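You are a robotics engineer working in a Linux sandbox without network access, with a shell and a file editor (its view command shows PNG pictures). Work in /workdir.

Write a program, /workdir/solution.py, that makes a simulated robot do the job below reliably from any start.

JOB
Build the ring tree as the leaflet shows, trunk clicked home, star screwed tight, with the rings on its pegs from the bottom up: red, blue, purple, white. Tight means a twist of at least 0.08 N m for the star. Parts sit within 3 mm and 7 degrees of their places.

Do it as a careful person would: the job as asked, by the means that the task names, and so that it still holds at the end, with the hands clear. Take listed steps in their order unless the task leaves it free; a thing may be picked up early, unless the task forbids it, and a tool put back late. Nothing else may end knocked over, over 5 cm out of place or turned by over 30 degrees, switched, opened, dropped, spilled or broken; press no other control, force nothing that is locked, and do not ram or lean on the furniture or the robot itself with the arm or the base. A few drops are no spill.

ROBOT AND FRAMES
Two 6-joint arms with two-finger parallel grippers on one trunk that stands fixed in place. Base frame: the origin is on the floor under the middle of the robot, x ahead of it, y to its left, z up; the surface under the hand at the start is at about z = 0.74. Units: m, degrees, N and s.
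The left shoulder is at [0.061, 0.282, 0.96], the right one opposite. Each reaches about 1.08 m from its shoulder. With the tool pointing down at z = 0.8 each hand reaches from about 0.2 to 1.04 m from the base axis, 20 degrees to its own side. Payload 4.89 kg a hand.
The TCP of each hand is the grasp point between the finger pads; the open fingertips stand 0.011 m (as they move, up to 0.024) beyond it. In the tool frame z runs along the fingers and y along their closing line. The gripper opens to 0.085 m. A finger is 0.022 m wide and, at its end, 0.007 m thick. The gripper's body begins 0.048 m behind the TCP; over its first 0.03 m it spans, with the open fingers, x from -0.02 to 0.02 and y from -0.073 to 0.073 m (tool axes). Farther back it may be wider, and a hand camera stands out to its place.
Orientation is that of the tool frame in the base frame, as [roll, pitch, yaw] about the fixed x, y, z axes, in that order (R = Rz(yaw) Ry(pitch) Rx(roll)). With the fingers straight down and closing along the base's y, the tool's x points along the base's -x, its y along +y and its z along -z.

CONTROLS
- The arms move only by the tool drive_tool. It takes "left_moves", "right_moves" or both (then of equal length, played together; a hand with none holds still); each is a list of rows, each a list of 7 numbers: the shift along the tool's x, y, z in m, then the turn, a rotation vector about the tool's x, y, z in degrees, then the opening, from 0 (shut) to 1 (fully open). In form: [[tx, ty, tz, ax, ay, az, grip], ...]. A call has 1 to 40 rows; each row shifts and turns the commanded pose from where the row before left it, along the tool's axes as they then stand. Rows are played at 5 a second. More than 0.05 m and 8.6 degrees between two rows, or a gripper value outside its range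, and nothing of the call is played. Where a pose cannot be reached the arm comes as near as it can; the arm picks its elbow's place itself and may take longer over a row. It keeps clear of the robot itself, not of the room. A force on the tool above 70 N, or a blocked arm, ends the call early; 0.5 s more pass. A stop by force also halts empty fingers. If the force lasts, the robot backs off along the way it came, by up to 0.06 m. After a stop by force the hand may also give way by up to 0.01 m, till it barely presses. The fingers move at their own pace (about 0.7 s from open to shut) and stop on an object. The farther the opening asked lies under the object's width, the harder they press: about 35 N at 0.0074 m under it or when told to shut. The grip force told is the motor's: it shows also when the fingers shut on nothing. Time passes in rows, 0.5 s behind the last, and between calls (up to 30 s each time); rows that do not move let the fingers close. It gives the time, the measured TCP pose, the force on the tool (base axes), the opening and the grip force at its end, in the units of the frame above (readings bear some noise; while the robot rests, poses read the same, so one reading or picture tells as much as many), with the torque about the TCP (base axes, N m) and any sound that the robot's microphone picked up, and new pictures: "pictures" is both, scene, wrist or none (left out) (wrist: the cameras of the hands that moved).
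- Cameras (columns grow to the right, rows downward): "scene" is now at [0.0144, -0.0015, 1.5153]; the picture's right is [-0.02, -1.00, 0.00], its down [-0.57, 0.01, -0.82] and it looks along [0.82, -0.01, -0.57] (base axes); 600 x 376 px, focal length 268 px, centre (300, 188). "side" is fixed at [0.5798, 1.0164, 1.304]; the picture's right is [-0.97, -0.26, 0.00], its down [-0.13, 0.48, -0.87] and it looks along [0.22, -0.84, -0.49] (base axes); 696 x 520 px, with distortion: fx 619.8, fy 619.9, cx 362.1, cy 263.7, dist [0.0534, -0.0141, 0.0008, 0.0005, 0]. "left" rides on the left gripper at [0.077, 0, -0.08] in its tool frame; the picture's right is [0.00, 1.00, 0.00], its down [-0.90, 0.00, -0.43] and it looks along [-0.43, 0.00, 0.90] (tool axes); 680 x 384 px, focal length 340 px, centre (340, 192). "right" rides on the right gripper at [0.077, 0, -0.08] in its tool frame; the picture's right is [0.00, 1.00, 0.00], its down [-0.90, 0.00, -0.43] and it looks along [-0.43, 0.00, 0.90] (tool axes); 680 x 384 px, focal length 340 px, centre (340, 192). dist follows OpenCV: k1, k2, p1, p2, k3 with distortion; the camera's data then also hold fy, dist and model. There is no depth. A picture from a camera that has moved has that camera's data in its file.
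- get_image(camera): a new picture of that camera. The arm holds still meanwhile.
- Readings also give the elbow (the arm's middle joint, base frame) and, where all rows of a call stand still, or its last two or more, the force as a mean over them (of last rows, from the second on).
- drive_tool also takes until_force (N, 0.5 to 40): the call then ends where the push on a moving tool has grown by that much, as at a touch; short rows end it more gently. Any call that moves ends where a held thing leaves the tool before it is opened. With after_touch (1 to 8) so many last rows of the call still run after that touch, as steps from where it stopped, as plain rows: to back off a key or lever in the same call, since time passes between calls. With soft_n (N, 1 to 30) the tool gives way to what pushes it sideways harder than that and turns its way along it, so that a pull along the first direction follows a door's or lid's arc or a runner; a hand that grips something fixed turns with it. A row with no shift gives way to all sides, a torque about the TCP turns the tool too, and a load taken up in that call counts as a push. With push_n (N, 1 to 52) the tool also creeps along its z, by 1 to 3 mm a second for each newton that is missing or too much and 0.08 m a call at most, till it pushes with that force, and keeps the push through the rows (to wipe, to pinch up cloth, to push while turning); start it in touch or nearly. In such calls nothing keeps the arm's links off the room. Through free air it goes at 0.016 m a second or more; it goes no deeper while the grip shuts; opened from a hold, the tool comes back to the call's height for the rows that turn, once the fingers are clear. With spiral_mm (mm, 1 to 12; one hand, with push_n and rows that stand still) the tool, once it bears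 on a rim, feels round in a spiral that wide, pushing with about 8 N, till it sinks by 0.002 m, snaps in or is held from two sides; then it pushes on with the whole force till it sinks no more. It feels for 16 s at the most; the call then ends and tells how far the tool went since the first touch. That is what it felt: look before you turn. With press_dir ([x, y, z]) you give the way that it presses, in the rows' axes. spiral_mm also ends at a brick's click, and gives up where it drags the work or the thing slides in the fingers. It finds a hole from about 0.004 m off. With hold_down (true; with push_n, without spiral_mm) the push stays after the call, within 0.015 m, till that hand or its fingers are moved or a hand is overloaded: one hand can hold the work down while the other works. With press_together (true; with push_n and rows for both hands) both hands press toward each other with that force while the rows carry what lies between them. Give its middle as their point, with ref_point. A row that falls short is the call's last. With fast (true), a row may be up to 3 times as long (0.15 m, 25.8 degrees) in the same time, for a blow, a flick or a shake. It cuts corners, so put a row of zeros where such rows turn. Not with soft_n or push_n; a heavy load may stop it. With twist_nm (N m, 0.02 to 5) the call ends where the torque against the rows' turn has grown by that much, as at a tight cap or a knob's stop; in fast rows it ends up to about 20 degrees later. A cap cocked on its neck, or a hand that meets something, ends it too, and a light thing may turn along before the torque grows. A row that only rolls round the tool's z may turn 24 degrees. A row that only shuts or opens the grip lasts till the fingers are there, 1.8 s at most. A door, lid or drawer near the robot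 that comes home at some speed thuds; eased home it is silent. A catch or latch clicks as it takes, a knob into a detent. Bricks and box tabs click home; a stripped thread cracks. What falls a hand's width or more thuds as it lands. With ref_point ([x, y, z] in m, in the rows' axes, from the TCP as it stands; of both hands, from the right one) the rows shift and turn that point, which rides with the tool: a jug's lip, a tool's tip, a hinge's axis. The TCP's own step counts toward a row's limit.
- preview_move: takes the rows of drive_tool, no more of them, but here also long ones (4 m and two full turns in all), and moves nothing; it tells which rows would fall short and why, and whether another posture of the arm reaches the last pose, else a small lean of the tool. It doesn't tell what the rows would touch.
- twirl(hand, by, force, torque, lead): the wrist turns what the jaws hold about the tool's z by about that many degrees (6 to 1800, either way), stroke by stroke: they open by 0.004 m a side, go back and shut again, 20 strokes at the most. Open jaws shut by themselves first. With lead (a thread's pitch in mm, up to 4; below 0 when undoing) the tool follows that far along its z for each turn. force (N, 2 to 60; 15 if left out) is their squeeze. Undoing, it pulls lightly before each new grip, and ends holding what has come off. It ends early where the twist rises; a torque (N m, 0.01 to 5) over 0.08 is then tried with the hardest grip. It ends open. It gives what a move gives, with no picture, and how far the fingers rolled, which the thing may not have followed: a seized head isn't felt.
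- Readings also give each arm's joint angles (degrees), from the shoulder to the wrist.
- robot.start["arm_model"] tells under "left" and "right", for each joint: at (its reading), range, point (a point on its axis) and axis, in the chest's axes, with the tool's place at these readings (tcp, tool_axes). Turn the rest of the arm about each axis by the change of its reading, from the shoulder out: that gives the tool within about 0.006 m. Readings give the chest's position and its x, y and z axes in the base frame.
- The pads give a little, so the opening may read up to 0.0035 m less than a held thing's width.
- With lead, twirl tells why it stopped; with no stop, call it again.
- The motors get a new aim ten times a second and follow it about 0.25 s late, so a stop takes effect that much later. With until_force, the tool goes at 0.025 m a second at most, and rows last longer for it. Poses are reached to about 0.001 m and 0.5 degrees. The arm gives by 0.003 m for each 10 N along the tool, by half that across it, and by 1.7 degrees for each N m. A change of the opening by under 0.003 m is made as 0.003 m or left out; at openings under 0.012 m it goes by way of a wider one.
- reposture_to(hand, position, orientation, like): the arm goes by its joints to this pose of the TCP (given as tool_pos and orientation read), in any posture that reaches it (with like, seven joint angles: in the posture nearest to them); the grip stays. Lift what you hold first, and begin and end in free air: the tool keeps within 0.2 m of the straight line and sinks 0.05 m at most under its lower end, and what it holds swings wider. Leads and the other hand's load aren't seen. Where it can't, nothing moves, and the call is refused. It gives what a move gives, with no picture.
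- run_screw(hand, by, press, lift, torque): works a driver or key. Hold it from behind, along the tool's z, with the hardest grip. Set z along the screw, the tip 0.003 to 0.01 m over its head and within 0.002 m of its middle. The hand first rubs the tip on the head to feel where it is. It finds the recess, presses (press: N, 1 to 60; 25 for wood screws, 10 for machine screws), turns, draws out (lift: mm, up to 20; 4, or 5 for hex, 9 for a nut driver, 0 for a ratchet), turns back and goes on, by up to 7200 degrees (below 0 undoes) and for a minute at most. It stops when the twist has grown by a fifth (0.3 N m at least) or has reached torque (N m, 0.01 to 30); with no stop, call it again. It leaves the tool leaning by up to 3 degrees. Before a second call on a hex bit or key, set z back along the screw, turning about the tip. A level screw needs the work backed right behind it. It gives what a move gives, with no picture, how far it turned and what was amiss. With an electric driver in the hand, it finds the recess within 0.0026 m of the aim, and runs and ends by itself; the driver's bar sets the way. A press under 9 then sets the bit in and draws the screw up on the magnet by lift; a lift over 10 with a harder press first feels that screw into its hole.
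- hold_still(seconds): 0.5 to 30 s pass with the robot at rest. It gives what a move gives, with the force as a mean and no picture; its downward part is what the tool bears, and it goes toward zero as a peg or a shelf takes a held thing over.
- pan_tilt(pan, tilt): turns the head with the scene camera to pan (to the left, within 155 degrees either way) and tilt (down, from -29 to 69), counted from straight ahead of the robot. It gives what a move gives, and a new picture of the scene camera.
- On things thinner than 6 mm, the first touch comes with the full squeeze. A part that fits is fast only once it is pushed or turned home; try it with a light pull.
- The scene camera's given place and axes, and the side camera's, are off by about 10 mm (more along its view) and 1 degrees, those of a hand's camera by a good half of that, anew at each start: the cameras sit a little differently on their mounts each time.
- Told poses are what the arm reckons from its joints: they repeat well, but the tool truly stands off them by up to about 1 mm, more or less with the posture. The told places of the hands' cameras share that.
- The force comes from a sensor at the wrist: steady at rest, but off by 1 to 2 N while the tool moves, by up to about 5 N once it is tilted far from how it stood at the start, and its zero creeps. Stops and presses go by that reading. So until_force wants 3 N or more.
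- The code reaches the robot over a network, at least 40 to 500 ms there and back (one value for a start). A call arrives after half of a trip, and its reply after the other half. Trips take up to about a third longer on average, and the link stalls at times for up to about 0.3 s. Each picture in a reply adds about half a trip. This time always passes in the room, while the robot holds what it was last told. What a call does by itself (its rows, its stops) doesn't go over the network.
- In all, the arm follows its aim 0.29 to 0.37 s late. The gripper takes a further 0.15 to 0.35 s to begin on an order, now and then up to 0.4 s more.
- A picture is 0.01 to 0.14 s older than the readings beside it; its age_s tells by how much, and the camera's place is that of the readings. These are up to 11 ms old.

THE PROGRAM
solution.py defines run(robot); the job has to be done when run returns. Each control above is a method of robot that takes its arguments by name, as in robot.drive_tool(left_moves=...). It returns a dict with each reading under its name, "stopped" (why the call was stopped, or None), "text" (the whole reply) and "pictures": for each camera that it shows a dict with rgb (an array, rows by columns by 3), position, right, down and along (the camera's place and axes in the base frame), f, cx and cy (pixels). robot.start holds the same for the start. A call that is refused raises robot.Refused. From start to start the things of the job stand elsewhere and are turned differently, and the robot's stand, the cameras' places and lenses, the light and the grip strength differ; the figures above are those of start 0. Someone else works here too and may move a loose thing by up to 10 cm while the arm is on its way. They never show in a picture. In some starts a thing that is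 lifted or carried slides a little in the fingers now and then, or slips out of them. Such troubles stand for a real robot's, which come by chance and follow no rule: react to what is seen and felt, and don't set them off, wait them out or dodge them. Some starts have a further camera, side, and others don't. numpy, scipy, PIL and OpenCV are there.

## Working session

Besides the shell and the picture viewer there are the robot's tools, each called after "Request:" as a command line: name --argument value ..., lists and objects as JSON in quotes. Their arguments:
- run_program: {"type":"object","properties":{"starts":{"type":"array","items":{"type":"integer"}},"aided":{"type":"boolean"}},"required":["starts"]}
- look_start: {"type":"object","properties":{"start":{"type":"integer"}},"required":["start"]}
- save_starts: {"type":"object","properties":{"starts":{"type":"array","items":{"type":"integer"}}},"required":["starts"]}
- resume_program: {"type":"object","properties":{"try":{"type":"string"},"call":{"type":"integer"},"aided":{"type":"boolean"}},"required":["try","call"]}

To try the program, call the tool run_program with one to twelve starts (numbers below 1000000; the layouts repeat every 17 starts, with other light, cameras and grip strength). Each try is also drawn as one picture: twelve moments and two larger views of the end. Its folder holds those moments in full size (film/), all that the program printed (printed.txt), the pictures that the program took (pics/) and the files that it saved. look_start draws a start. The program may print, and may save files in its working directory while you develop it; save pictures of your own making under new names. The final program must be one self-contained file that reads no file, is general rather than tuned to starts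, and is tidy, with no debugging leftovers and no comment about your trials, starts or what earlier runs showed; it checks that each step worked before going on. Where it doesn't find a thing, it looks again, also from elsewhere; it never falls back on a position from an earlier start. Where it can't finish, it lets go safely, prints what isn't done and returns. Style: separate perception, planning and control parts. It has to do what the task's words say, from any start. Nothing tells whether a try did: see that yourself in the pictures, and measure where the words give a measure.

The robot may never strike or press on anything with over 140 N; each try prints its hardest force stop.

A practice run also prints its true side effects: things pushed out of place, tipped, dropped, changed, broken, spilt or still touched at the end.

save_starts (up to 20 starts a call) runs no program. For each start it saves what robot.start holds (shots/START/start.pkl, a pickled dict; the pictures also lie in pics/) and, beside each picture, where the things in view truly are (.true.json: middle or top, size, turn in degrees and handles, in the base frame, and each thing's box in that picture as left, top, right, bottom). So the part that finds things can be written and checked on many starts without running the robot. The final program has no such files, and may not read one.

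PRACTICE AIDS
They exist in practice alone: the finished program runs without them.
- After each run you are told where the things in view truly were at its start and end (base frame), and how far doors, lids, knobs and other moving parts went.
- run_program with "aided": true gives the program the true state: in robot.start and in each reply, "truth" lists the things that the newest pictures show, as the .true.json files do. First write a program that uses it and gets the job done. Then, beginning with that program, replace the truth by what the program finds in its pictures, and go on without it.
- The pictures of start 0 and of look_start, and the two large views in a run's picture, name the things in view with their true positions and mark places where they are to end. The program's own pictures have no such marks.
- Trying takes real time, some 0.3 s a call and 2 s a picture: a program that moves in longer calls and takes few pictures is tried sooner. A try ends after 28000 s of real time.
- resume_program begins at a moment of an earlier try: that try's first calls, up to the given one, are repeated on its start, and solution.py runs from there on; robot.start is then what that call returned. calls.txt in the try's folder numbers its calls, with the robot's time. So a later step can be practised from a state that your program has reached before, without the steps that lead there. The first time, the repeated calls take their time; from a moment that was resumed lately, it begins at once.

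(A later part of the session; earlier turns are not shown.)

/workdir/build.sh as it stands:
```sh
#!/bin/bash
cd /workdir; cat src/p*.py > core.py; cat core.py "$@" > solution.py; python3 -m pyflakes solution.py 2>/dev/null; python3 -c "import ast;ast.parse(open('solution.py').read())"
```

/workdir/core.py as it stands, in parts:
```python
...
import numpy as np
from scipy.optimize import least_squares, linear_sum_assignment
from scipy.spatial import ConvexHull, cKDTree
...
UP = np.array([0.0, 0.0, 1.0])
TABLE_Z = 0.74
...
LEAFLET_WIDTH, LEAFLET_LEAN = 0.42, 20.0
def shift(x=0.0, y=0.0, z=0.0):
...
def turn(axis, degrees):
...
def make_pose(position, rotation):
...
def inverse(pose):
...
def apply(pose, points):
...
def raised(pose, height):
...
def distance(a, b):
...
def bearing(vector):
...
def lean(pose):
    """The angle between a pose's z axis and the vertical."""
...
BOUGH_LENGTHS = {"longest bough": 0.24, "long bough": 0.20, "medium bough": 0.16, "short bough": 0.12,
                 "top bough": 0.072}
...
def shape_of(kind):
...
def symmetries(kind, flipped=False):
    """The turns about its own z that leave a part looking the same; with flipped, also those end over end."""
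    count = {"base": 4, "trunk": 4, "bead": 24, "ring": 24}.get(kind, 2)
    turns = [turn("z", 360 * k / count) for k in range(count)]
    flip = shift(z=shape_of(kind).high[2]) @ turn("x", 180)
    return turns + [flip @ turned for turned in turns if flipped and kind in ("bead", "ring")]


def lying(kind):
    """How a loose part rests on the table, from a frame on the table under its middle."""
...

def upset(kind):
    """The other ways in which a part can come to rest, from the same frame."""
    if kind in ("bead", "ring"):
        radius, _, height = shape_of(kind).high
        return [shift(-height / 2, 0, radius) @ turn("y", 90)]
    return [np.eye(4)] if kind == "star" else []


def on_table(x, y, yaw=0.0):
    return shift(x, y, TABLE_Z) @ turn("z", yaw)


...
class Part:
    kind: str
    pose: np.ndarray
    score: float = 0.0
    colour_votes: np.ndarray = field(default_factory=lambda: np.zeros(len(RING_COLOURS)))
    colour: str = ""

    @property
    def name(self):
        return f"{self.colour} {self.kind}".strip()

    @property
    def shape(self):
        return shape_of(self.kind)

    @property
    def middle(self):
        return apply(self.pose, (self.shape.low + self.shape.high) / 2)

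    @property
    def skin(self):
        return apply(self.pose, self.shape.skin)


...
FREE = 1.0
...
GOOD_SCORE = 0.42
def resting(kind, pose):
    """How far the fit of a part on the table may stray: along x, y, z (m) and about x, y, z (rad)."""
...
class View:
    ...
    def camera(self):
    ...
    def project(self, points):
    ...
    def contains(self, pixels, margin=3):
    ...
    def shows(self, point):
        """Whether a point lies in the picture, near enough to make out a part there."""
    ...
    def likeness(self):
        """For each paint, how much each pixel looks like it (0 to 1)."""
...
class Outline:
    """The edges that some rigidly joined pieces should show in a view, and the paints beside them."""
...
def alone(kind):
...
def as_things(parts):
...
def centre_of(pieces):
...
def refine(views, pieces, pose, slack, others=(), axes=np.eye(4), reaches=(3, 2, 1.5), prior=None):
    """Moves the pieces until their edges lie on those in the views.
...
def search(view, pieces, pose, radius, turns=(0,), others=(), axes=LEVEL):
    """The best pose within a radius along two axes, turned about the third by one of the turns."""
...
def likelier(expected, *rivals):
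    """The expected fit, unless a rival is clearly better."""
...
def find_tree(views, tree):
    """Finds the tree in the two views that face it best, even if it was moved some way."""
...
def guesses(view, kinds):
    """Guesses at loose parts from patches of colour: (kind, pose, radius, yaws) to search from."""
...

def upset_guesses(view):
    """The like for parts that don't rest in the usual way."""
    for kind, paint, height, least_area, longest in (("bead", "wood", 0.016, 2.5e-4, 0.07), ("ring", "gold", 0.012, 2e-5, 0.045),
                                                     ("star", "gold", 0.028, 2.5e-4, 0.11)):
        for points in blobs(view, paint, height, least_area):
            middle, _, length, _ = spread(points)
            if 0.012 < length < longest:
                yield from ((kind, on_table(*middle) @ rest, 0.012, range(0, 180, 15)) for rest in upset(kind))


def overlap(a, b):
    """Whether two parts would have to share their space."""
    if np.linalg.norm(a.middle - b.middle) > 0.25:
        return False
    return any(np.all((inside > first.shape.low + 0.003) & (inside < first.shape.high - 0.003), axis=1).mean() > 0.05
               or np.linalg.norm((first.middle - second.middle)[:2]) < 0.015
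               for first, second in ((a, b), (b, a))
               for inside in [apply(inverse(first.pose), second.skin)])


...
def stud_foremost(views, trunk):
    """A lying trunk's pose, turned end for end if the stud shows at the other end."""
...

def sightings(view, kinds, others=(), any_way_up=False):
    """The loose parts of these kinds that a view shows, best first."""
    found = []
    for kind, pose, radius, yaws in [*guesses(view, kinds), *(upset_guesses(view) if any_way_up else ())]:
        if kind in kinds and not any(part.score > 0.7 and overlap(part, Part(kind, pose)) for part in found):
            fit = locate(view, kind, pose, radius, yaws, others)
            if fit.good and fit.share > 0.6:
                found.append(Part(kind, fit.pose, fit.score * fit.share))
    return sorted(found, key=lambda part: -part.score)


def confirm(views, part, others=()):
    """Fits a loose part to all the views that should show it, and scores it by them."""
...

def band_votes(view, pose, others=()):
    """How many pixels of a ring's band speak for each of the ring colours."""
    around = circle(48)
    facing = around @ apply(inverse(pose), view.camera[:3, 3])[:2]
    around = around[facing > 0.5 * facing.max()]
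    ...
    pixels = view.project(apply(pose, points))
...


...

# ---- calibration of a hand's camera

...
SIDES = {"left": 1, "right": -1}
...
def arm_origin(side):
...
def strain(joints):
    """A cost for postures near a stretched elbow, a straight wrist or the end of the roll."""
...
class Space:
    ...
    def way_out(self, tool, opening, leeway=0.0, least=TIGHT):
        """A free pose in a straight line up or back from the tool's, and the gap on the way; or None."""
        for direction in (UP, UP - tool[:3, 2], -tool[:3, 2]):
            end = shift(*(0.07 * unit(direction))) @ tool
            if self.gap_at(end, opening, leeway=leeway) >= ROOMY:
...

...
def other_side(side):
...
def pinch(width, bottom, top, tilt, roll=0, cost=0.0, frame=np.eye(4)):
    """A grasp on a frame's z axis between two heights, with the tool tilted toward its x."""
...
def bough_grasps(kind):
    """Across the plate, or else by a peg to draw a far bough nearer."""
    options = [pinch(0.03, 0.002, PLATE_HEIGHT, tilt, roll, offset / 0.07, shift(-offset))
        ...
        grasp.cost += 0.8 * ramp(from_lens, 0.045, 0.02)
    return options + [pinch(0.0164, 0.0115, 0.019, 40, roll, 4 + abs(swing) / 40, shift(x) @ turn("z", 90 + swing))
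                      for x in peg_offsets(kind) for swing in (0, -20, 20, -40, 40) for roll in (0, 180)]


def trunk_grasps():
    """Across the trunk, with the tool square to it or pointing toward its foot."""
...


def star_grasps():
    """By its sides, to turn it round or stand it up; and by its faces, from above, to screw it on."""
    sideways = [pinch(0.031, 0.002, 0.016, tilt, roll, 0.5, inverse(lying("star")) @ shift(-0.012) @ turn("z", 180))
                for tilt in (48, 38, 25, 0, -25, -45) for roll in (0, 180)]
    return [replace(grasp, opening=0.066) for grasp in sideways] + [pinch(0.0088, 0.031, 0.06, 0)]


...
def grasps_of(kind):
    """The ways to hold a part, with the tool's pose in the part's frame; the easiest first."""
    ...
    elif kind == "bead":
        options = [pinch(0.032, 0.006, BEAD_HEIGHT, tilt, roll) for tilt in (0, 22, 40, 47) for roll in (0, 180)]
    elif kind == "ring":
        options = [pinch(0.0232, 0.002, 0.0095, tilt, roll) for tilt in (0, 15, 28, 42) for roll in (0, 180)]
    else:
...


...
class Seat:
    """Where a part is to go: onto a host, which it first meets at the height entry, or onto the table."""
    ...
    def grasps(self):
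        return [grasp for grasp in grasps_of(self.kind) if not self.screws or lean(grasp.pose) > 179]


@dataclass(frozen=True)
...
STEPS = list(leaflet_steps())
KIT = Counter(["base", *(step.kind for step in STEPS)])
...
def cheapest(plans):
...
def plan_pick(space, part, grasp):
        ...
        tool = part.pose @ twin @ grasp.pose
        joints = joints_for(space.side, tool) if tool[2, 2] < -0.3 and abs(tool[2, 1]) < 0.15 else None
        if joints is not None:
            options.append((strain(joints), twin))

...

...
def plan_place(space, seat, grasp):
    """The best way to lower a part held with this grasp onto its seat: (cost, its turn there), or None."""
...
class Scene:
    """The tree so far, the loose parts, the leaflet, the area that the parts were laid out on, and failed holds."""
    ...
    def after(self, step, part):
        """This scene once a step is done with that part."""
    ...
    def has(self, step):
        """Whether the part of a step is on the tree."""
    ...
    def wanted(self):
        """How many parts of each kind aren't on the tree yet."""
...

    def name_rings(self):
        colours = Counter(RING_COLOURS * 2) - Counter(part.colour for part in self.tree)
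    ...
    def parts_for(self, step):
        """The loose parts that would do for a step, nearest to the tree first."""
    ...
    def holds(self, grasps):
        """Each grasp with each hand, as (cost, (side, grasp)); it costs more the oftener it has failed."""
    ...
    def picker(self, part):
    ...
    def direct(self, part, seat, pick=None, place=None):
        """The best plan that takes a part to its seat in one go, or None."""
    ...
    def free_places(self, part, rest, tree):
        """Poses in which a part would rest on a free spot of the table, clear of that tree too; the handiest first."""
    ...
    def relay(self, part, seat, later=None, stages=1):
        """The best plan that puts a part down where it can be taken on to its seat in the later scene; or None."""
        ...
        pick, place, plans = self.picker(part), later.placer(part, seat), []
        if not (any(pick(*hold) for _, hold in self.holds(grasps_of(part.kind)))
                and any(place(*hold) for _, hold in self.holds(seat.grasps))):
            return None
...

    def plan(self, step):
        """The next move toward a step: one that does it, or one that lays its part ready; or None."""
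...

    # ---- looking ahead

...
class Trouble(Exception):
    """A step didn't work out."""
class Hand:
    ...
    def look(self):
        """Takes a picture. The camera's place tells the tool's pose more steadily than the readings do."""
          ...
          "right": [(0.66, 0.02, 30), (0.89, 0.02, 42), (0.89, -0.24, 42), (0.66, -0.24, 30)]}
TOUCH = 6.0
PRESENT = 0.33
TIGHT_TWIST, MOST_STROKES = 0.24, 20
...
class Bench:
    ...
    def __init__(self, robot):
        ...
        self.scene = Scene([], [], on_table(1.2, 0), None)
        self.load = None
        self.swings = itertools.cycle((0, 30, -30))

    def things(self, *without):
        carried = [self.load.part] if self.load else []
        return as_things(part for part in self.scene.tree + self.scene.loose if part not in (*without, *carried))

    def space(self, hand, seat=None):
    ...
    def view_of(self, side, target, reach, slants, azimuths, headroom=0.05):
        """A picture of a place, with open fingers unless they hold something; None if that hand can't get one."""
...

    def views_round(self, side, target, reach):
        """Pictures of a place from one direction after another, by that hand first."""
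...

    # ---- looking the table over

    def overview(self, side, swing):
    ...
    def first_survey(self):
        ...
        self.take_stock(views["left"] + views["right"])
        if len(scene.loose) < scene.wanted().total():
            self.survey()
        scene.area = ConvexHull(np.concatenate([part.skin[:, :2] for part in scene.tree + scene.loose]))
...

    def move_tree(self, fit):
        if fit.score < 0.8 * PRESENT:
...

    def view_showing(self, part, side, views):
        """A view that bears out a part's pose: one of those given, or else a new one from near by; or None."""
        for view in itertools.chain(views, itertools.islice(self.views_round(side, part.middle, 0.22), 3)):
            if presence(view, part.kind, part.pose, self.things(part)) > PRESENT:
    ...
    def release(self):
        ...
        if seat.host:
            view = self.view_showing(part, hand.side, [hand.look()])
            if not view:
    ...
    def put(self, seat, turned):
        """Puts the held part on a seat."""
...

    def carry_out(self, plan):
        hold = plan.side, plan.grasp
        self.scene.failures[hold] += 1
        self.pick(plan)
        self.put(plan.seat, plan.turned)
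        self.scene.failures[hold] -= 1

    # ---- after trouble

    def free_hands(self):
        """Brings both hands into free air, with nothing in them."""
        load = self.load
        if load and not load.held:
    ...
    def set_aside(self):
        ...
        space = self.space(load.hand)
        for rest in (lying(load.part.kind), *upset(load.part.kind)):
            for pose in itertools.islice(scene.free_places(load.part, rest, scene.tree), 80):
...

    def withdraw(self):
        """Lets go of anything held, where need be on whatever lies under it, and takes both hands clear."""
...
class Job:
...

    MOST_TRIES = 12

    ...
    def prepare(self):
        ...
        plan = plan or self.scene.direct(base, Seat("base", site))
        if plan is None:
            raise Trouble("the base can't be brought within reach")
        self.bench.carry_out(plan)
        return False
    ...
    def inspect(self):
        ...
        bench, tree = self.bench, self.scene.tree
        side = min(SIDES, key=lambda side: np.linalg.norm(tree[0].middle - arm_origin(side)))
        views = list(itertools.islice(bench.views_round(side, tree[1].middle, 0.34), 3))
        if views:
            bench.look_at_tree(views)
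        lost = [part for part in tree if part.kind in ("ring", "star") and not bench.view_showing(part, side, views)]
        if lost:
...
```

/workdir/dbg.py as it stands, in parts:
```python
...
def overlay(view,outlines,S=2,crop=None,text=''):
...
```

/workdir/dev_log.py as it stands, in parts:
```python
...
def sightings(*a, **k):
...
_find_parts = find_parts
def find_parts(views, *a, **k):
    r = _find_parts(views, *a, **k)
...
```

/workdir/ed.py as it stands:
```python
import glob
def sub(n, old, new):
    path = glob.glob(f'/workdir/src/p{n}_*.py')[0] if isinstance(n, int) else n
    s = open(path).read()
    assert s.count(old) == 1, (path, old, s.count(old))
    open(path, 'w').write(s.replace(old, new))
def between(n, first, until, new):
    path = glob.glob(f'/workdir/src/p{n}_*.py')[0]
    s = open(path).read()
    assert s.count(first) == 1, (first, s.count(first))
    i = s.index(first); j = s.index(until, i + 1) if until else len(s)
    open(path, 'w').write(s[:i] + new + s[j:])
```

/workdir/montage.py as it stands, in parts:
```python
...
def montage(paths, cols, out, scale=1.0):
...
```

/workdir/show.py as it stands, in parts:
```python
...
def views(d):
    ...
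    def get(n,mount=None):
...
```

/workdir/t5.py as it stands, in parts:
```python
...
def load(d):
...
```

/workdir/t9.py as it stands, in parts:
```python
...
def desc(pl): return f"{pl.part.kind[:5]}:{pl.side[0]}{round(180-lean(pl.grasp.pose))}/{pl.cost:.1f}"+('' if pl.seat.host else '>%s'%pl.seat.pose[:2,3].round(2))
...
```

```bash
cd /workdir && cp -r src v/src_before_stray && cat > e.py <<'E'
from ed import *
between(1, 'def upset(kind):', 'def on_table', '''def laid(kind, attitude):
    """The like for a part that touches the table in the attitude of a pose."""
    attitude = make_pose((0, 0, 0), attitude[:3, :3])
    corners = apply(attitude, shape_of(kind).triangles.reshape(-1, 3))
    low, high = corners.min(axis=0), corners.max(axis=0)
    return shift(*-(low + high)[:2] / 2, -low[2]) @ attitude


''')
sub(1, 'from scipy.optimize', 'from scipy import ndimage\nfrom scipy.optimize')
between(2, 'def upset_guesses(view):', 'def overlap', '')
sub(2, 'def sightings(view, kinds, others=(), any_way_up=False):', 'def sightings(view, kinds, others=()):')
sub(2, 'in [*guesses(view, kinds), *(upset_guesses(view) if any_way_up else ())]:', 'in guesses(view, kinds):')
between(2, 'def find_parts(', 'def band_votes', '''def find_parts(views, wanted, others=(), known=()):
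    """The parts resting in their usual way that the views agree on; wanted tells how many there are of each kind."""
    candidates, found = [], []
    seen = [part for view in views for part in sightings(view, wanted, others)]
    for part in sorted(seen, key=lambda part: -part.score):
        if not any(part.kind == other.kind and distance(part.pose, other.pose) < 0.008 for other in candidates):
            candidates.append(part)
    confirmed = [confirm(views, part, others) for part in candidates]
    for part in sorted(confirmed, key=lambda part: (part.kind == "ring", -part.score)):
        room = sum(other.kind == part.kind for other in found) < wanted[part.kind]
        if room and part.score > 0.7 * GOOD_SCORE and not any(overlap(part, other) for other in [*found, *known]):
            found.append(part)
    return found


''')
sub(2, '# ---- calibration of a hand\'s camera', '''# ---- finding parts that have fallen, however they lie

VOXEL = 0.004
LOOKALIKES = {"green": ["green"], "wood": ["wood", "gold", "band", "red"], "gold": ["wood", "gold", "band", "red"]}


def paint_of(kind):
    return "green" if kind in BOUGH_LENGTHS else "wood" if kind in ("trunk", "bead") else "gold"


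def silhouette(view, things, paints=None):
    """The pixels on or right beside the (shape, pose) things, or only their faces with those paints."""
    mask = np.zeros(view.rgb.shape[:2], np.uint8)
    for shape, pose in things:
        faces = shape.triangles if paints is None else shape.triangles[np.isin(shape.paints, paints)]
        for corners in np.clip(view.project(apply(pose, faces)), -1e4, 1e4).round().astype(np.int32):
            cv2.fillConvexPoly(mask, corners, 1)
    return cv2.dilate(mask, np.ones((7, 7))) > 0


def evidence(view, paint, things):
    """For each pixel: 1 where a paint shows that no known thing accounts for, -1 where there is surely none, else 0."""
    painted = view.likeness[paint] * (1 - view.likeness["brown"] * silhouette(view, things, ["brown"])) > 0.45
    painted &= ~silhouette(view, things + view.riders, LOOKALIKES[paint] + ["plain", "hand"])
    painted = cv2.morphologyEx(painted.astype(np.uint8), cv2.MORPH_CLOSE, np.ones((7, 7)))
    _, labels, stats, _ = cv2.connectedComponentsWithStats(cv2.dilate(painted, np.ones((3, 3))))
    bare = (labels == 0) & ~silhouette(view, things + view.riders)
    return ((labels > 0) & (stats[labels, cv2.CC_STAT_AREA] < 25000)).astype(np.int8) - bare


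def stray_clouds(views, paint, things, low, high):
    """The clouds of points within a box at which the views agree on something unknown of a paint; the surest first."""
    grid = np.stack(np.meshgrid(*map(np.arange, low, high, [VOXEL] * 3), indexing="ij"), axis=-1)
    points = grid.reshape(-1, 3)
    votes, alive = np.zeros(len(points), int), np.arange(len(points))
    for view in views:
        pixels = view.project(points[alive])
        inside = view.contains(pixels)
        columns, rows = pixels[inside].round().astype(int).T
        verdicts = evidence(view, paint, things)[rows, columns]
        votes[alive[inside]] += np.where(verdicts < 0, -3, verdicts)
        alive = alive[votes[alive] > -5]
    votes = np.where((votes > 1) | (points[:, 2] < TABLE_Z + 0.015), np.maximum(votes, 0), 0).reshape(grid.shape[:3])
    labels, count = ndimage.label(votes, np.ones((3, 3, 3)))
    weights = ndimage.sum_labels(votes ** 3, labels, np.arange(1, count + 1))
    return [grid[(labels == label) & (2 * votes >= votes[labels == label].max())] for label in 1 + np.argsort(-weights)[:6]]


def ways_to_lie(kind, cloud):
    """Poses in which a part might fill a cloud of points."""
    middle = cloud.mean(axis=0)
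    if kind == "trunk" or kind in BOUGH_LENGTHS:
        axis, middle = cv2.fitLine(1000 * cloud.astype(np.float32), cv2.DIST_WELSCH, 15, 0.01, 0.01).reshape(2, 3)
        middle = middle / 1000 + axis * np.percentile((cloud - middle / 1000) @ axis, (1, 99)).mean()
        along = turn("z", bearing(axis)) @ turn("y", -math.degrees(math.asin(np.clip(axis[2], -1, 1))))
        attitudes = [along @ turn("x", roll) @ lying(kind) for roll in range(0, 90 if kind == "trunk" else 360, 15)]
    else:
        tilts = ([turn("y", tilt) @ turn("z", roll) for tilt, roll in ((0, 0), (99, 90), (76, 0), (85, 45), (60, 90))]
                 if kind == "star" else [turn("y", 45), turn("y", 90), turn("y", 135)])
        attitudes = [np.eye(4)] + [turn("z", yaw) @ tilt for tilt in tilts for yaw in range(0, 360 if kind == "star" else 180, 20)]
    return [shift(*(middle - apply(attitude, centre_of(alone(kind))))) @ attitude for attitude in attitudes]


def fit_stray(views, kind, cloud, others):
    """The best fit of a part, lying in any way, to the views of a cloud of points."""
    pieces, radius = alone(kind), 0.03 if kind == "trunk" or kind in BOUGH_LENGTHS else 0.012

    def nudged(view, pose, reach, turns=(0,)):
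        return search(view, pieces, pose, reach, turns, others, view.camera[:3, :2].T)

    poses = sorted(ways_to_lie(kind, cloud), key=lambda pose: -sum(nudged(view, pose, radius).score for view in views))
    fits = []
    for pose in poses[:5]:
        for view, reach in zip(itertools.cycle(views), (radius, radius, 0.008, 0.008, 0.005)):
            pose = nudged(view, pose, reach, (0, -2, 2, -5, 5)).pose
        for reaches in ((8, 6, 4, 3), (4, 3, 2, 1.5)):
            fits.append(refine(views, pieces, pose, np.full(6, FREE), others, reaches=reaches))
            pose = fits[-1].pose
    best = max(fits, key=lambda fit: fit.score + fit.snug)
    return replace(best, pose=stud_foremost(views, best.pose)) if kind == "trunk" else best


# ---- calibration of a hand's camera''')
E
python3 e.py && ./build.sh dev_log.py; cat > t17.py <<'E'
"""offline stray finder: t17.py RUN state views kind"""
import sys,pickle,time
from show import *
np.set_printoptions(precision=3,suppress=True,linewidth=160)
def state(d,name):
    s=pickle.load(open(f'{d}/{name}.pkl','rb'))
    tree,loose=([Part(k,p,sc,v,c) for k,p,c,v,sc in s[n]] for n in ('tree','loose'))
    return Scene(tree,loose,s['leaflet'],ConvexHull(s['area'])),s
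if __name__=='__main__':
    d='runs/'+sys.argv[1]; get,F,N=views(d); sc,s=state(d,sys.argv[2]); V=[get(n) for n in eval(sys.argv[3])]; kinds=sys.argv[4].split(',')
    known=[p for p in sc.tree+sc.loose if p.kind not in kinds]
    out=[]
    for kind in kinds:
        things=as_things(known)+[(shape_of('leaflet'),sc.leaflet@turn('y',LEAFLET_LEAN))]
        t=time.time()
        C=stray_clouds(V,paint_of(kind),things,np.r_[sc.area.min_bound-.12,TABLE_Z+.002],np.r_[sc.area.max_bound+.12,TABLE_Z+.07])
        print('t',time.time()-t,[(len(c),c.mean(0),np.ptp(c,axis=0)) for c in C[:3]]); t=time.time()
        c=C[0]; near=sorted([v for v in V if v.shows(c.mean(0))],key=lambda v:np.linalg.norm(v.project(c.mean(0))-v.centre))[:3]
        f=fit_stray(near,kind,c,things); print(kind,'t',time.time()-t,f.score,f.snug,f.share,Part(kind,f.pose).middle,lean(f.pose))
        known.append(Part(kind,f.pose))
        out+=[overlay(v,[Outline(v,alone(kind),f.pose,things)],1.6,40) for v in near]
    montage(out,3,'v/a.png')
E
python3 t17.py 020_start23 s072 "range(26,34)" "longest bough,top bough"; cp v/a.png v/b.png;  python3 t17.py 020_start33 s449 "range(153,161)" "star"; python3 -c "
from montage import montage; import cv2; montage([cv2.imread('v/b.png'),cv2.imread('v/a.png')],1,'v/a.png')"
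```

```text
t 1.0907020568847656 [(3416, array([0.754, 0.421, 0.755]), array([0.084, 0.236, 0.064])), (100, array([0.741, 0.267, 0.801]), array([0.016, 0.028, 0.028])), (8, array([0.722, 0.497, 0.805]), array([0.012, 0.016, 0.012]))]
longest bough t 4.3939878940582275 0.8726849548977691 0.7219558305500067 1.0 [0.758 0.429 0.746] 117.58498068907252
t 0.8627223968505859 [(376, array([0.785, 0.379, 0.751]), array([0.056, 0.048, 0.028]))]
top bough t 2.713927984237671 0.8376876430089613 0.6490304511600223 0.6870229007633588 [0.779 0.376 0.745] 4.591221476578432
t 0.8753554821014404 [(470, array([0.752, 0.092, 0.76 ]), array([0.06 , 0.04 , 0.048])), (1705, array([0.565, 0.511, 0.748]), array([0.072, 0.304, 0.012])), (696, array([ 0.525, -0.027,  0.748]), array([0.064, 0.084, 0.056]))]
star t 4.650366544723511 0.7860392037882034 0.7076498982864217 1.0 [0.759 0.095 0.762] 74.14295684525806
```

View /workdir/v/a.png

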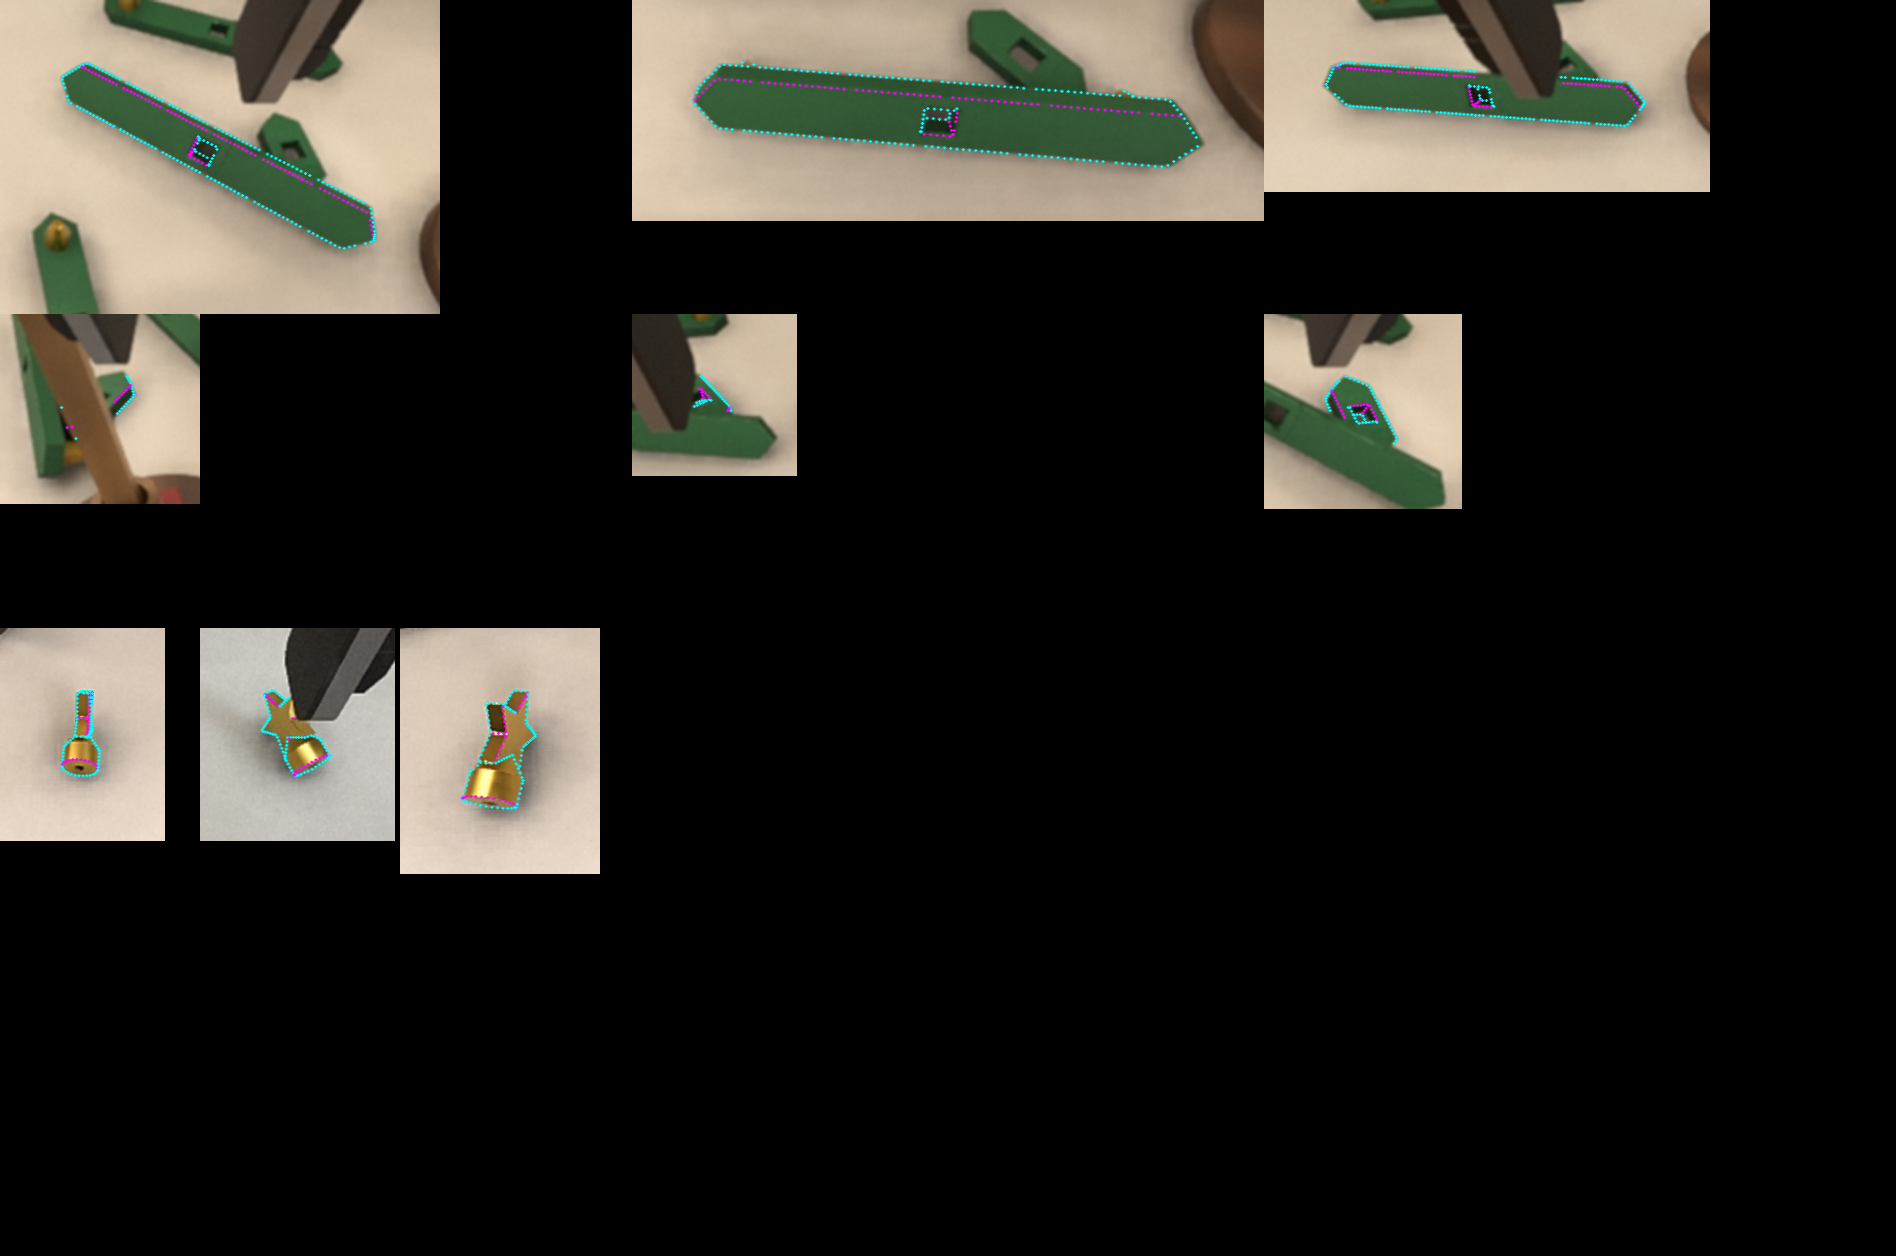

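```bash
cd /workdir && cat > e.py <<'E'
from ed import *
sub(1, 'if flipped and kind in ("bead", "ring")]', 'if flipped and kind in ("bead", "ring", "top bough")]')
sub(1, '''def laid(kind, attitude):
    """The like for a part that touches the table in the attitude of a pose."""
    attitude = make_pose((0, 0, 0), attitude[:3, :3])
    corners = apply(attitude, shape_of(kind).triangles.reshape(-1, 3))
    low, high = corners.min(axis=0), corners.max(axis=0)
    return shift(*-(low + high)[:2] / 2, -low[2]) @ attitude
''', '''def laid(kind, pose):
    """The like for a part that touches the table, turned as in this pose."""
    corners = apply(pose, shape_of(kind).triangles.reshape(-1, 3))
    low, high = corners.min(axis=0), corners.max(axis=0)
    return shift(*-(low + high)[:2] / 2, -low[2]) @ pose
''')
between(2, '    _, labels, stats, _ = cv2.connectedComponentsWithStats(cv2.dilate(painted', 'def stray_clouds', '''    _, labels = cv2.connectedComponents(cv2.dilate(painted, np.ones((3, 3))))
    background = np.isin(labels, np.r_[0, labels[0], labels[-1], labels[:, 0], labels[:, -1]])
    return (~background).astype(np.int8) - ((labels == 0) & ~silhouette(view, things + view.riders))


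''')
between(2, '    best = max(fits, key=lambda fit: fit.score + fit.snug)', '# ---- calibration of', '''    best = settled(views, kind, max(fits, key=lambda fit: fit.score + fit.snug), others)
    return replace(best, pose=stud_foremost(views, best.pose)) if kind == "trunk" else best


def settled(views, kind, fit, others):
    """A fit made to touch the table if it nearly does, and to lie in the usual way unless it clearly doesn't."""
    height = fit.pose[2, 3] - laid(kind, fit.pose)[2, 3] - TABLE_Z
    if height < 0.004:
        slack = np.array([FREE, FREE, 0.0003, 0.01, 0.01, FREE])
        fit = refine(views, alone(kind), fit.pose, slack, others, prior=raised(fit.pose, -height))
    frame = min((fit.pose @ twin @ inverse(lying(kind)) for twin in symmetries(kind, flipped=True)), key=lean)
    if height > 0.004 or lean(frame) > 12:
        return fit
    usual = on_table(*frame[:2, 3], bearing(frame[:3, 0])) @ lying(kind)
    return likelier(refine(views, alone(kind), usual, resting(kind, usual), others, reaches=(4, 3, 2, 1.5)), fit)


''')
sub(3, '''        for direction in (UP, UP - tool[:3, 2], -tool[:3, 2]):
''', '''        for direction in (UP, UP - tool[:3, 2], -tool[:3, 2])[2 * (abs(tool[2, 1]) > 0.3):]:
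''')
sub(4, '''    """Across the plate, or else by a peg to draw a far bough nearer."""''',
 '''    """Across the plate; by a peg, to draw a far bough nearer; and by its faces, if it has fallen on its side."""''')
between(4, '    return options + [pinch(0.0164', 'def trunk_grasps', '''    options += [pinch(0.0164, 0.0115, 0.019, 40, roll, 4 + abs(swing) / 40, shift(x) @ turn("z", 90 + swing))
                for x in peg_offsets(kind) for swing in (0, -20, 20, -40, 40) for roll in (0, 180)]
    by_faces = [pinch(0.0115, 0.019, 0.03, tilt, roll, 1 + abs(x) / 0.03, shift(x, -0.015, 0.0058) @ turn("x", -90))
                for x in (0, -0.03, 0.03) if abs(x) < max(0.01, BOUGH_LENGTHS[kind] / 2 - 0.045)
                for tilt in (0, -25, 25) for roll in (0, 180)]
    return options + [replace(grasp, opening=0.023) for grasp in by_faces]


''')
sub(4, '''    """By its sides, to turn it round or stand it up; and by its faces, from above, to screw it on."""''',
 '''    """By its sides or its faces, to turn it round or stand it up; by its faces from above, to screw it on."""''')
sub(4, '''    return [replace(grasp, opening=0.066) for grasp in sideways] + [pinch(0.0088, 0.031, 0.06, 0)]''',
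'''    by_faces = [pinch(0.0088, 0.031, 0.06, tilt, roll) for tilt, roll in ((0, 0), (35, 0), (35, 180), (50, 0), (50, 180))]
    return [replace(grasp, opening=0.066) for grasp in sideways] + by_faces''')
sub(4, '''for tilt in (0, 22, 40, 47) for roll''', '''for tilt in (0, 22, 40, 47, 60) for roll''')
sub(4, '''        options = [pinch(0.0232, 0.002, 0.0095, tilt, roll) for tilt in (0, 15, 28, 42) for roll in (0, 180)]''',
'''        options = [pinch(0.0232, bottom, 0.0095, tilt, roll, cost) for bottom, cost in ((0.002, 0), (0.0042, 2))
                   for tilt in (0, 15, 28, 42, 55) for roll in (0, 180)]''')
sub(4, '''        return [grasp for grasp in grasps_of(self.kind) if not self.screws or lean(grasp.pose) > 179]
''', '''        return [grasp for grasp in grasps_of(self.kind)
                if (self.host is None or abs(grasp.pose[2, 1]) < 0.1) and (not self.screws or lean(grasp.pose) > 179)]
''')
sub(4, '''    @property
    def turns(self):''', '''    @property
    def tips(self):
        """Whether the part is put down at a slant, from which it tips over onto its underside."""
        return self.kind in BOUGH_LENGTHS and lean(self.pose) > 30

    @property
    def turns(self):''')
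sub(4, '''if tool[2, 2] < -0.3 and abs(tool[2, 1]) < 0.15 else None
        if joints is not None:
            options.append((strain(joints), twin))''', '''if tool[2, 2] < -0.3 and abs(tool[2, 1]) < 0.85 else None
        if joints is not None:
            options.append((strain(joints) + 3 * abs(tool[2, 1]), twin))''')
sub(4, '''    def name_rings(self):''', '''    def missing(self):
        """How many of those have to be found."""
        return self.wanted() - Counter(part.kind for part in self.loose)

    def name_rings(self):''')
between(4, '    def plan(self, step):', '    # ---- looking ahead', '''    def shifted(self, part, rest):
        """A plan that puts a part, resting that way, on some free spot; or None."""
        pick = self.picker(part)
        plans = (self.direct(part, Seat(part.kind, pose), pick)
                 for pose in itertools.islice(self.free_places(part, rest, self.tree), 80))
        return cheapest(itertools.islice(filter(None, plans), 4))

    def untangling(self, part):
        """A plan that rights a part or takes one of its neighbours away; or None."""
        index = cKDTree(part.skin)
        gaps = {other: index.query(other.skin)[0].min() for other in self.loose}
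        for other in sorted((other for other in gaps if gaps[other] < 0.05), key=gaps.get):
            if other.kind in BOUGH_LENGTHS and lean(other.pose) > 45:
                plan = self.shifted(other, laid(other.kind, turn("x", 45)))
            else:
                plan = other is not part and self.shifted(other, lying(other.kind))
            if plan:
                return plan
        return None

    def plan(self, step):
        """The next move toward a step: one that does it, or one that lays its part ready; or None."""
        seat, parts = step.seat(self.tree), self.parts_for(step)
        plans = [self.direct(part, seat) for part in parts]
        easy = [plan for plan in plans if plan and plan.cost < cheapest(plans).cost + 0.8]
        if easy and easy[0].cost < 3.5:
            return easy[0]
        return (cheapest([*plans, *(self.relay(part, seat) for part in parts[:2])])
                or cheapest(self.relay(part, seat, stages=2) for part in parts[:1])
                or cheapest(self.untangling(part) for part in parts[:2]))

''')
sub(4, '''        if not (any(pick(*hold) for _, hold in self.holds(grasps_of(part.kind)))
''', '''        if not (any(pick(*hold) for _, hold in self.holds(grasps_of(part.kind)) if abs(hold[1].pose[2, 1]) < 0.5)
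''')
sub(6, '''        self.load = None
        self.swings''', '''        self.load = None
        self.doubted = []
        self.swings''')
sub(6, '''        return as_things(part for part in self.scene.tree + self.scene.loose if part not in (*without, *carried))
''', '''        parts = [part for part in self.scene.tree + self.scene.loose if part not in (*without, *carried)]
        return as_things([*parts, Part("leaflet", self.scene.leaflet @ turn("y", LEAFLET_LEAN))])
''')
between(6, '    def views_round(self', '    # ---- looking the table over', '''    def views_round(self, target, reach, side=None):
        """Up to three pictures of a place from different directions, by that hand or else the nearer one first."""
        def views(side):
            for swing in (0, 50, -50):
                facing = bearing(target - arm_origin(side)) + swing
                yield self.view_of(side, target, reach, [45, 35, 55, 25], [facing, facing - 15, facing + 15])

        side = side or ("left" if target[1] > 0 else "right")
        return itertools.islice(filter(None, itertools.chain(views(side), views(other_side(side)))), 3)

''')
between(6, '''        if len(scene.loose) < scene.wanted().total():
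            self.survey()''', '    def move_tree', '''        if scene.missing():
            self.survey()
        scene.area = ConvexHull(np.concatenate([part.skin[:, :2] for part in scene.tree + scene.loose]))

    def take_stock(self, views):
        parts = find_parts(views, KIT, self.things(*self.scene.tree, *self.scene.loose))
        self.scene.tree = [part for part in parts if part.kind == "base"]
        self.scene.loose = [part for part in parts if part.kind != "base"]
        self.read_colours(views)

    def read_colours(self, views):
        for ring in (part for part in self.scene.loose if part.kind == "ring"):
            votes = sum(band_votes(view, ring.pose, self.things(ring)) for view in views)
            ring.colour_votes = ring.colour_votes / 4 + votes
        self.scene.name_rings()

    def survey(self):
        """Looks the table over again, twice if a part stays missing, and finds the tree and the loose parts anew."""
        scene, views = self.scene, []
        for swing in itertools.islice(self.swings, 2):
            views += self.overview("left", swing) + self.overview("right", swing)
            self.move_tree(find_tree(views, scene.tree))
            scene.loose = [part for part in scene.loose if part not in self.doubted]
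            checked = [confirm(views, replace(part, score=1.0), self.things(part)) for part in scene.loose]
            scene.loose = [part for part in checked if part.score > GOOD_SCORE]
            self.hunt(views, *TABLE_BOX)
            if scene.missing():
                foot = scene.tree[0].pose[:3, 3]
                views += self.views_round(foot + 0.1 * UP, 0.32)
                self.hunt(views, foot - (0.14, 0.14, 0), foot + (0.14, 0.14, 0.28))
            scene.loose += find_parts(views, scene.missing(), self.things(), scene.tree + scene.loose)
            self.read_colours(views)
            if not scene.missing():
                break

    def hunt(self, views, low, high):
        """Finds missing parts where the views show something unknown within a box, and adds close views of each."""
        for paint in LOOKALIKES:
            dead_ends = []
            while len(dead_ends) < 2 and (kinds := [kind for kind in self.scene.missing() if paint_of(kind) == paint]):
                things = self.things()
                clouds = [cloud for cloud in stray_clouds(views, paint, things, low, high)
                          if all(np.linalg.norm(cloud.mean(axis=0) - spot) > 0.03 for spot in dead_ends)]
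                if not clouds:
                    break
                close = list(self.views_round(clouds[0].mean(axis=0), 0.26))
                views += close
                part = close and identify(views, close, kinds, clouds[0], things)
                if part and not any(np.linalg.norm(part.middle - other.middle) < 0.008
                                    for other in self.scene.tree + self.scene.loose):
                    self.scene.loose.append(part)
                else:
                    dead_ends.append(clouds[0].mean(axis=0))

''')
sub(2, '''# ---- calibration of a hand's camera''', '''def identify(views, close, kinds, cloud, others):
    """The part of one of these kinds that some close views show at a cloud of points; or None."""
    low, high = np.maximum(cloud.min(axis=0) - 0.03, (0, -1, TABLE_Z + 0.002)), cloud.max(axis=0) + 0.03
    clouds = stray_clouds(views, paint_of(kinds[0]), others, low, high)
    fits = {kind: fit_stray(close, kind, (clouds + [cloud])[0], others) for kind in kinds}
    kind = max(fits, key=lambda kind: fits[kind].score + fits[kind].snug)
    sure = fits[kind].score > 0.8 * GOOD_SCORE and fits[kind].snug > 0.35 and fits[kind].share > 0.4
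    return Part(kind, fits[kind].pose, fits[kind].score) if sure else None


# ---- calibration of a hand's camera''')
sub(6, 'TOUCH = 6.0\n', 'TABLE_BOX = (0.44, -0.5, TABLE_Z + 0.002), (1.16, 0.8, TABLE_Z + 0.08)\nTOUCH = 6.0\n')
sub(6, '''itertools.chain(views, itertools.islice(self.views_round(side, part.middle, 0.22), 3)):''', '''itertools.chain(views, self.views_round(part.middle, 0.22, side)):''')
sub(6, '''    def view_showing(self, part, side, views):''', '''    def view_showing(self, part, views, side=None):''')
sub(6, '''self.view_showing(part, hand.side, [hand.look()])''', '''self.view_showing(part, [hand.look()], hand.side)''')
between(6, '    def carry_out(self', '    # ---- after trouble', '''    def carry_out(self, plan):
        """Moves a part; till that has worked, its pose is doubted and the hold counts as failed."""
        hold, self.doubted = (plan.side, plan.grasp), [plan.part]
        self.scene.failures[hold] += 1
        self.pick(plan)
        self.put(plan.seat, plan.turned)
        self.scene.failures[hold] -= 1
        if plan.seat.tips:
            self.survey()
        self.doubted = []

''')
between(6, '        for rest in (lying(load.part.kind), *upset', '    def withdraw', '''        kind = load.part.kind
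        for height, rest in itertools.product((0, 0.006), (lying(kind), laid(kind, load.pose))):
            for pose in itertools.islice(scene.free_places(load.part, rest, scene.tree), 80):
                seat = Seat(kind, raised(pose, height))
                placing = plan_place(space, seat, load.grasp)
                if placing:
                    return self.put(seat, placing[1])
        raise Trouble(f"there is no place to put the {load.part.name} down")

''')
sub(7, 'MOST_TRIES = 12', 'MOST_TRIES = 18')
sub(7, '''            if plan is None:
                raise Trouble(f"no {step.name} was found''', '''            if plan is None:
                self.bench.doubted = self.scene.parts_for(step)
                raise Trouble(f"no {step.name} was found''')
sub(7, '''        side = min(SIDES, key=lambda side: np.linalg.norm(tree[0].middle - arm_origin(side)))
        views = list(itertools.islice(bench.views_round(side, tree[1].middle, 0.34), 3))
''', '''        views = list(bench.views_round(tree[1].middle, 0.34))
''')
sub(7, 'bench.view_showing(part, side, views)', 'bench.view_showing(part, views)')
E
python3 e.py && ./build.sh dev_log.py; cat > t18.py <<'E'
"""plans for fallen poses"""
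from t17 import *
from t9 import desc
sc,s=state('runs/020_start23','s072')
def trial(kind,att,xy,step,z=0):
    sc,s=state('runs/020_start23','s072')
    part=next(p for p in sc.loose if p.kind==kind and (kind!='ring' or p.colour=='red'))
    sc.loose=[p for p in sc.loose if p is part or (p.kind!=kind)]
    for st in STEPS:
        if st==step: break
        if not sc.has(st): sc=sc.after(st,next((p for p in sc.parts_for(st) if p is not part),None))
    part.pose=raised(on_table(*xy)@laid(kind,att),z); t=time.time(); out=[]
    for _ in range(3):
        pl=sc.plan(step); out.append(desc(pl)+(' tips' if pl.seat.tips else '') if pl else 'NONE')
        if not pl or pl.seat.host or pl.seat.tips: break
        pl.part.pose=pl.seat.pose
    return ' '.join(out)+' t%.0f'%(time.time()-t)
if __name__=='__main__':
  for name,kind,att,step in (('ring side','ring',turn('y',90),STEPS[3]),('bead side','bead',turn('y',90),STEPS[5]),('star edge','star',turn('y',75.9),STEPS[-1]),('bough 118','longest bough',turn('x',118.6),STEPS[2]),('top 90','top bough',turn('x',90),STEPS[-2]))[int(sys.argv[1])::2]:
    for xy in ((0.66,-0.15),(0.9,-0.2)):
        print(name,xy,' | '.join(trial(kind,turn('z',yaw)@att,xy,step) for yaw in (0,90,200)),flush=True)
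E
(python3 t18.py 0 > v/t18a.txt 2>&1 &); timeout 550 python3 t18.py 1; sleep 15; cat v/t18a.txt
```

```text
bead side (0.66, -0.15) bead:r40/0.8 t0 | bead:r40/0.8 t0 | bead:r47/0.8 t0
bead side (0.9, -0.2) NONE t1 | NONE t1 | NONE t1
bough 118 (0.66, -0.15) longe:r90/3.1>[ 0.61 -0.09] tips t1 | longe:r90/3.2>[ 0.61 -0.09] tips t1 | longe:r90/3.2>[ 0.68 -0.14] tips t2
bough 118 (0.9, -0.2) NONE t2 | ring:r15/0.3>[ 0.76 -0.12] bead:r0/0.0>[ 0.68 -0.15] NONE t3 | longe:r90/4.2>[ 0.71 -0.16] tips t1
ring side (0.66, -0.15) NONE t2 | NONE t2 | NONE t1
ring side (0.9, -0.2) NONE t1 | NONE t1 | NONE t2
star edge (0.66, -0.15) star:r35/1.7>[ 0.7  -0.15] star:l0/0.1 t0 | star:r35/1.8>[ 0.7  -0.15] star:l0/0.1 t0 | star:r35/1.9>[ 0.7  -0.15] star:l0/0.1 t0
star edge (0.9, -0.2) NONE t0 | star:r50/3.0>[ 0.7 -0.2] star:l0/0.3 t0 | star:r35/2.1>[ 0.7 -0.2] star:l0/0.3 t0
top 90 (0.66, -0.15) top b:r90/1.6>[ 0.7  -0.15] tips t0 | top b:r90/1.7>[ 0.7  -0.15] tips t0 | top b:r90/1.6>[ 0.7  -0.15] tips t0
top 90 (0.9, -0.2) NONE t1 | top b:r90/2.5>[ 0.7  -0.19] tips t0 | NONE t1
```

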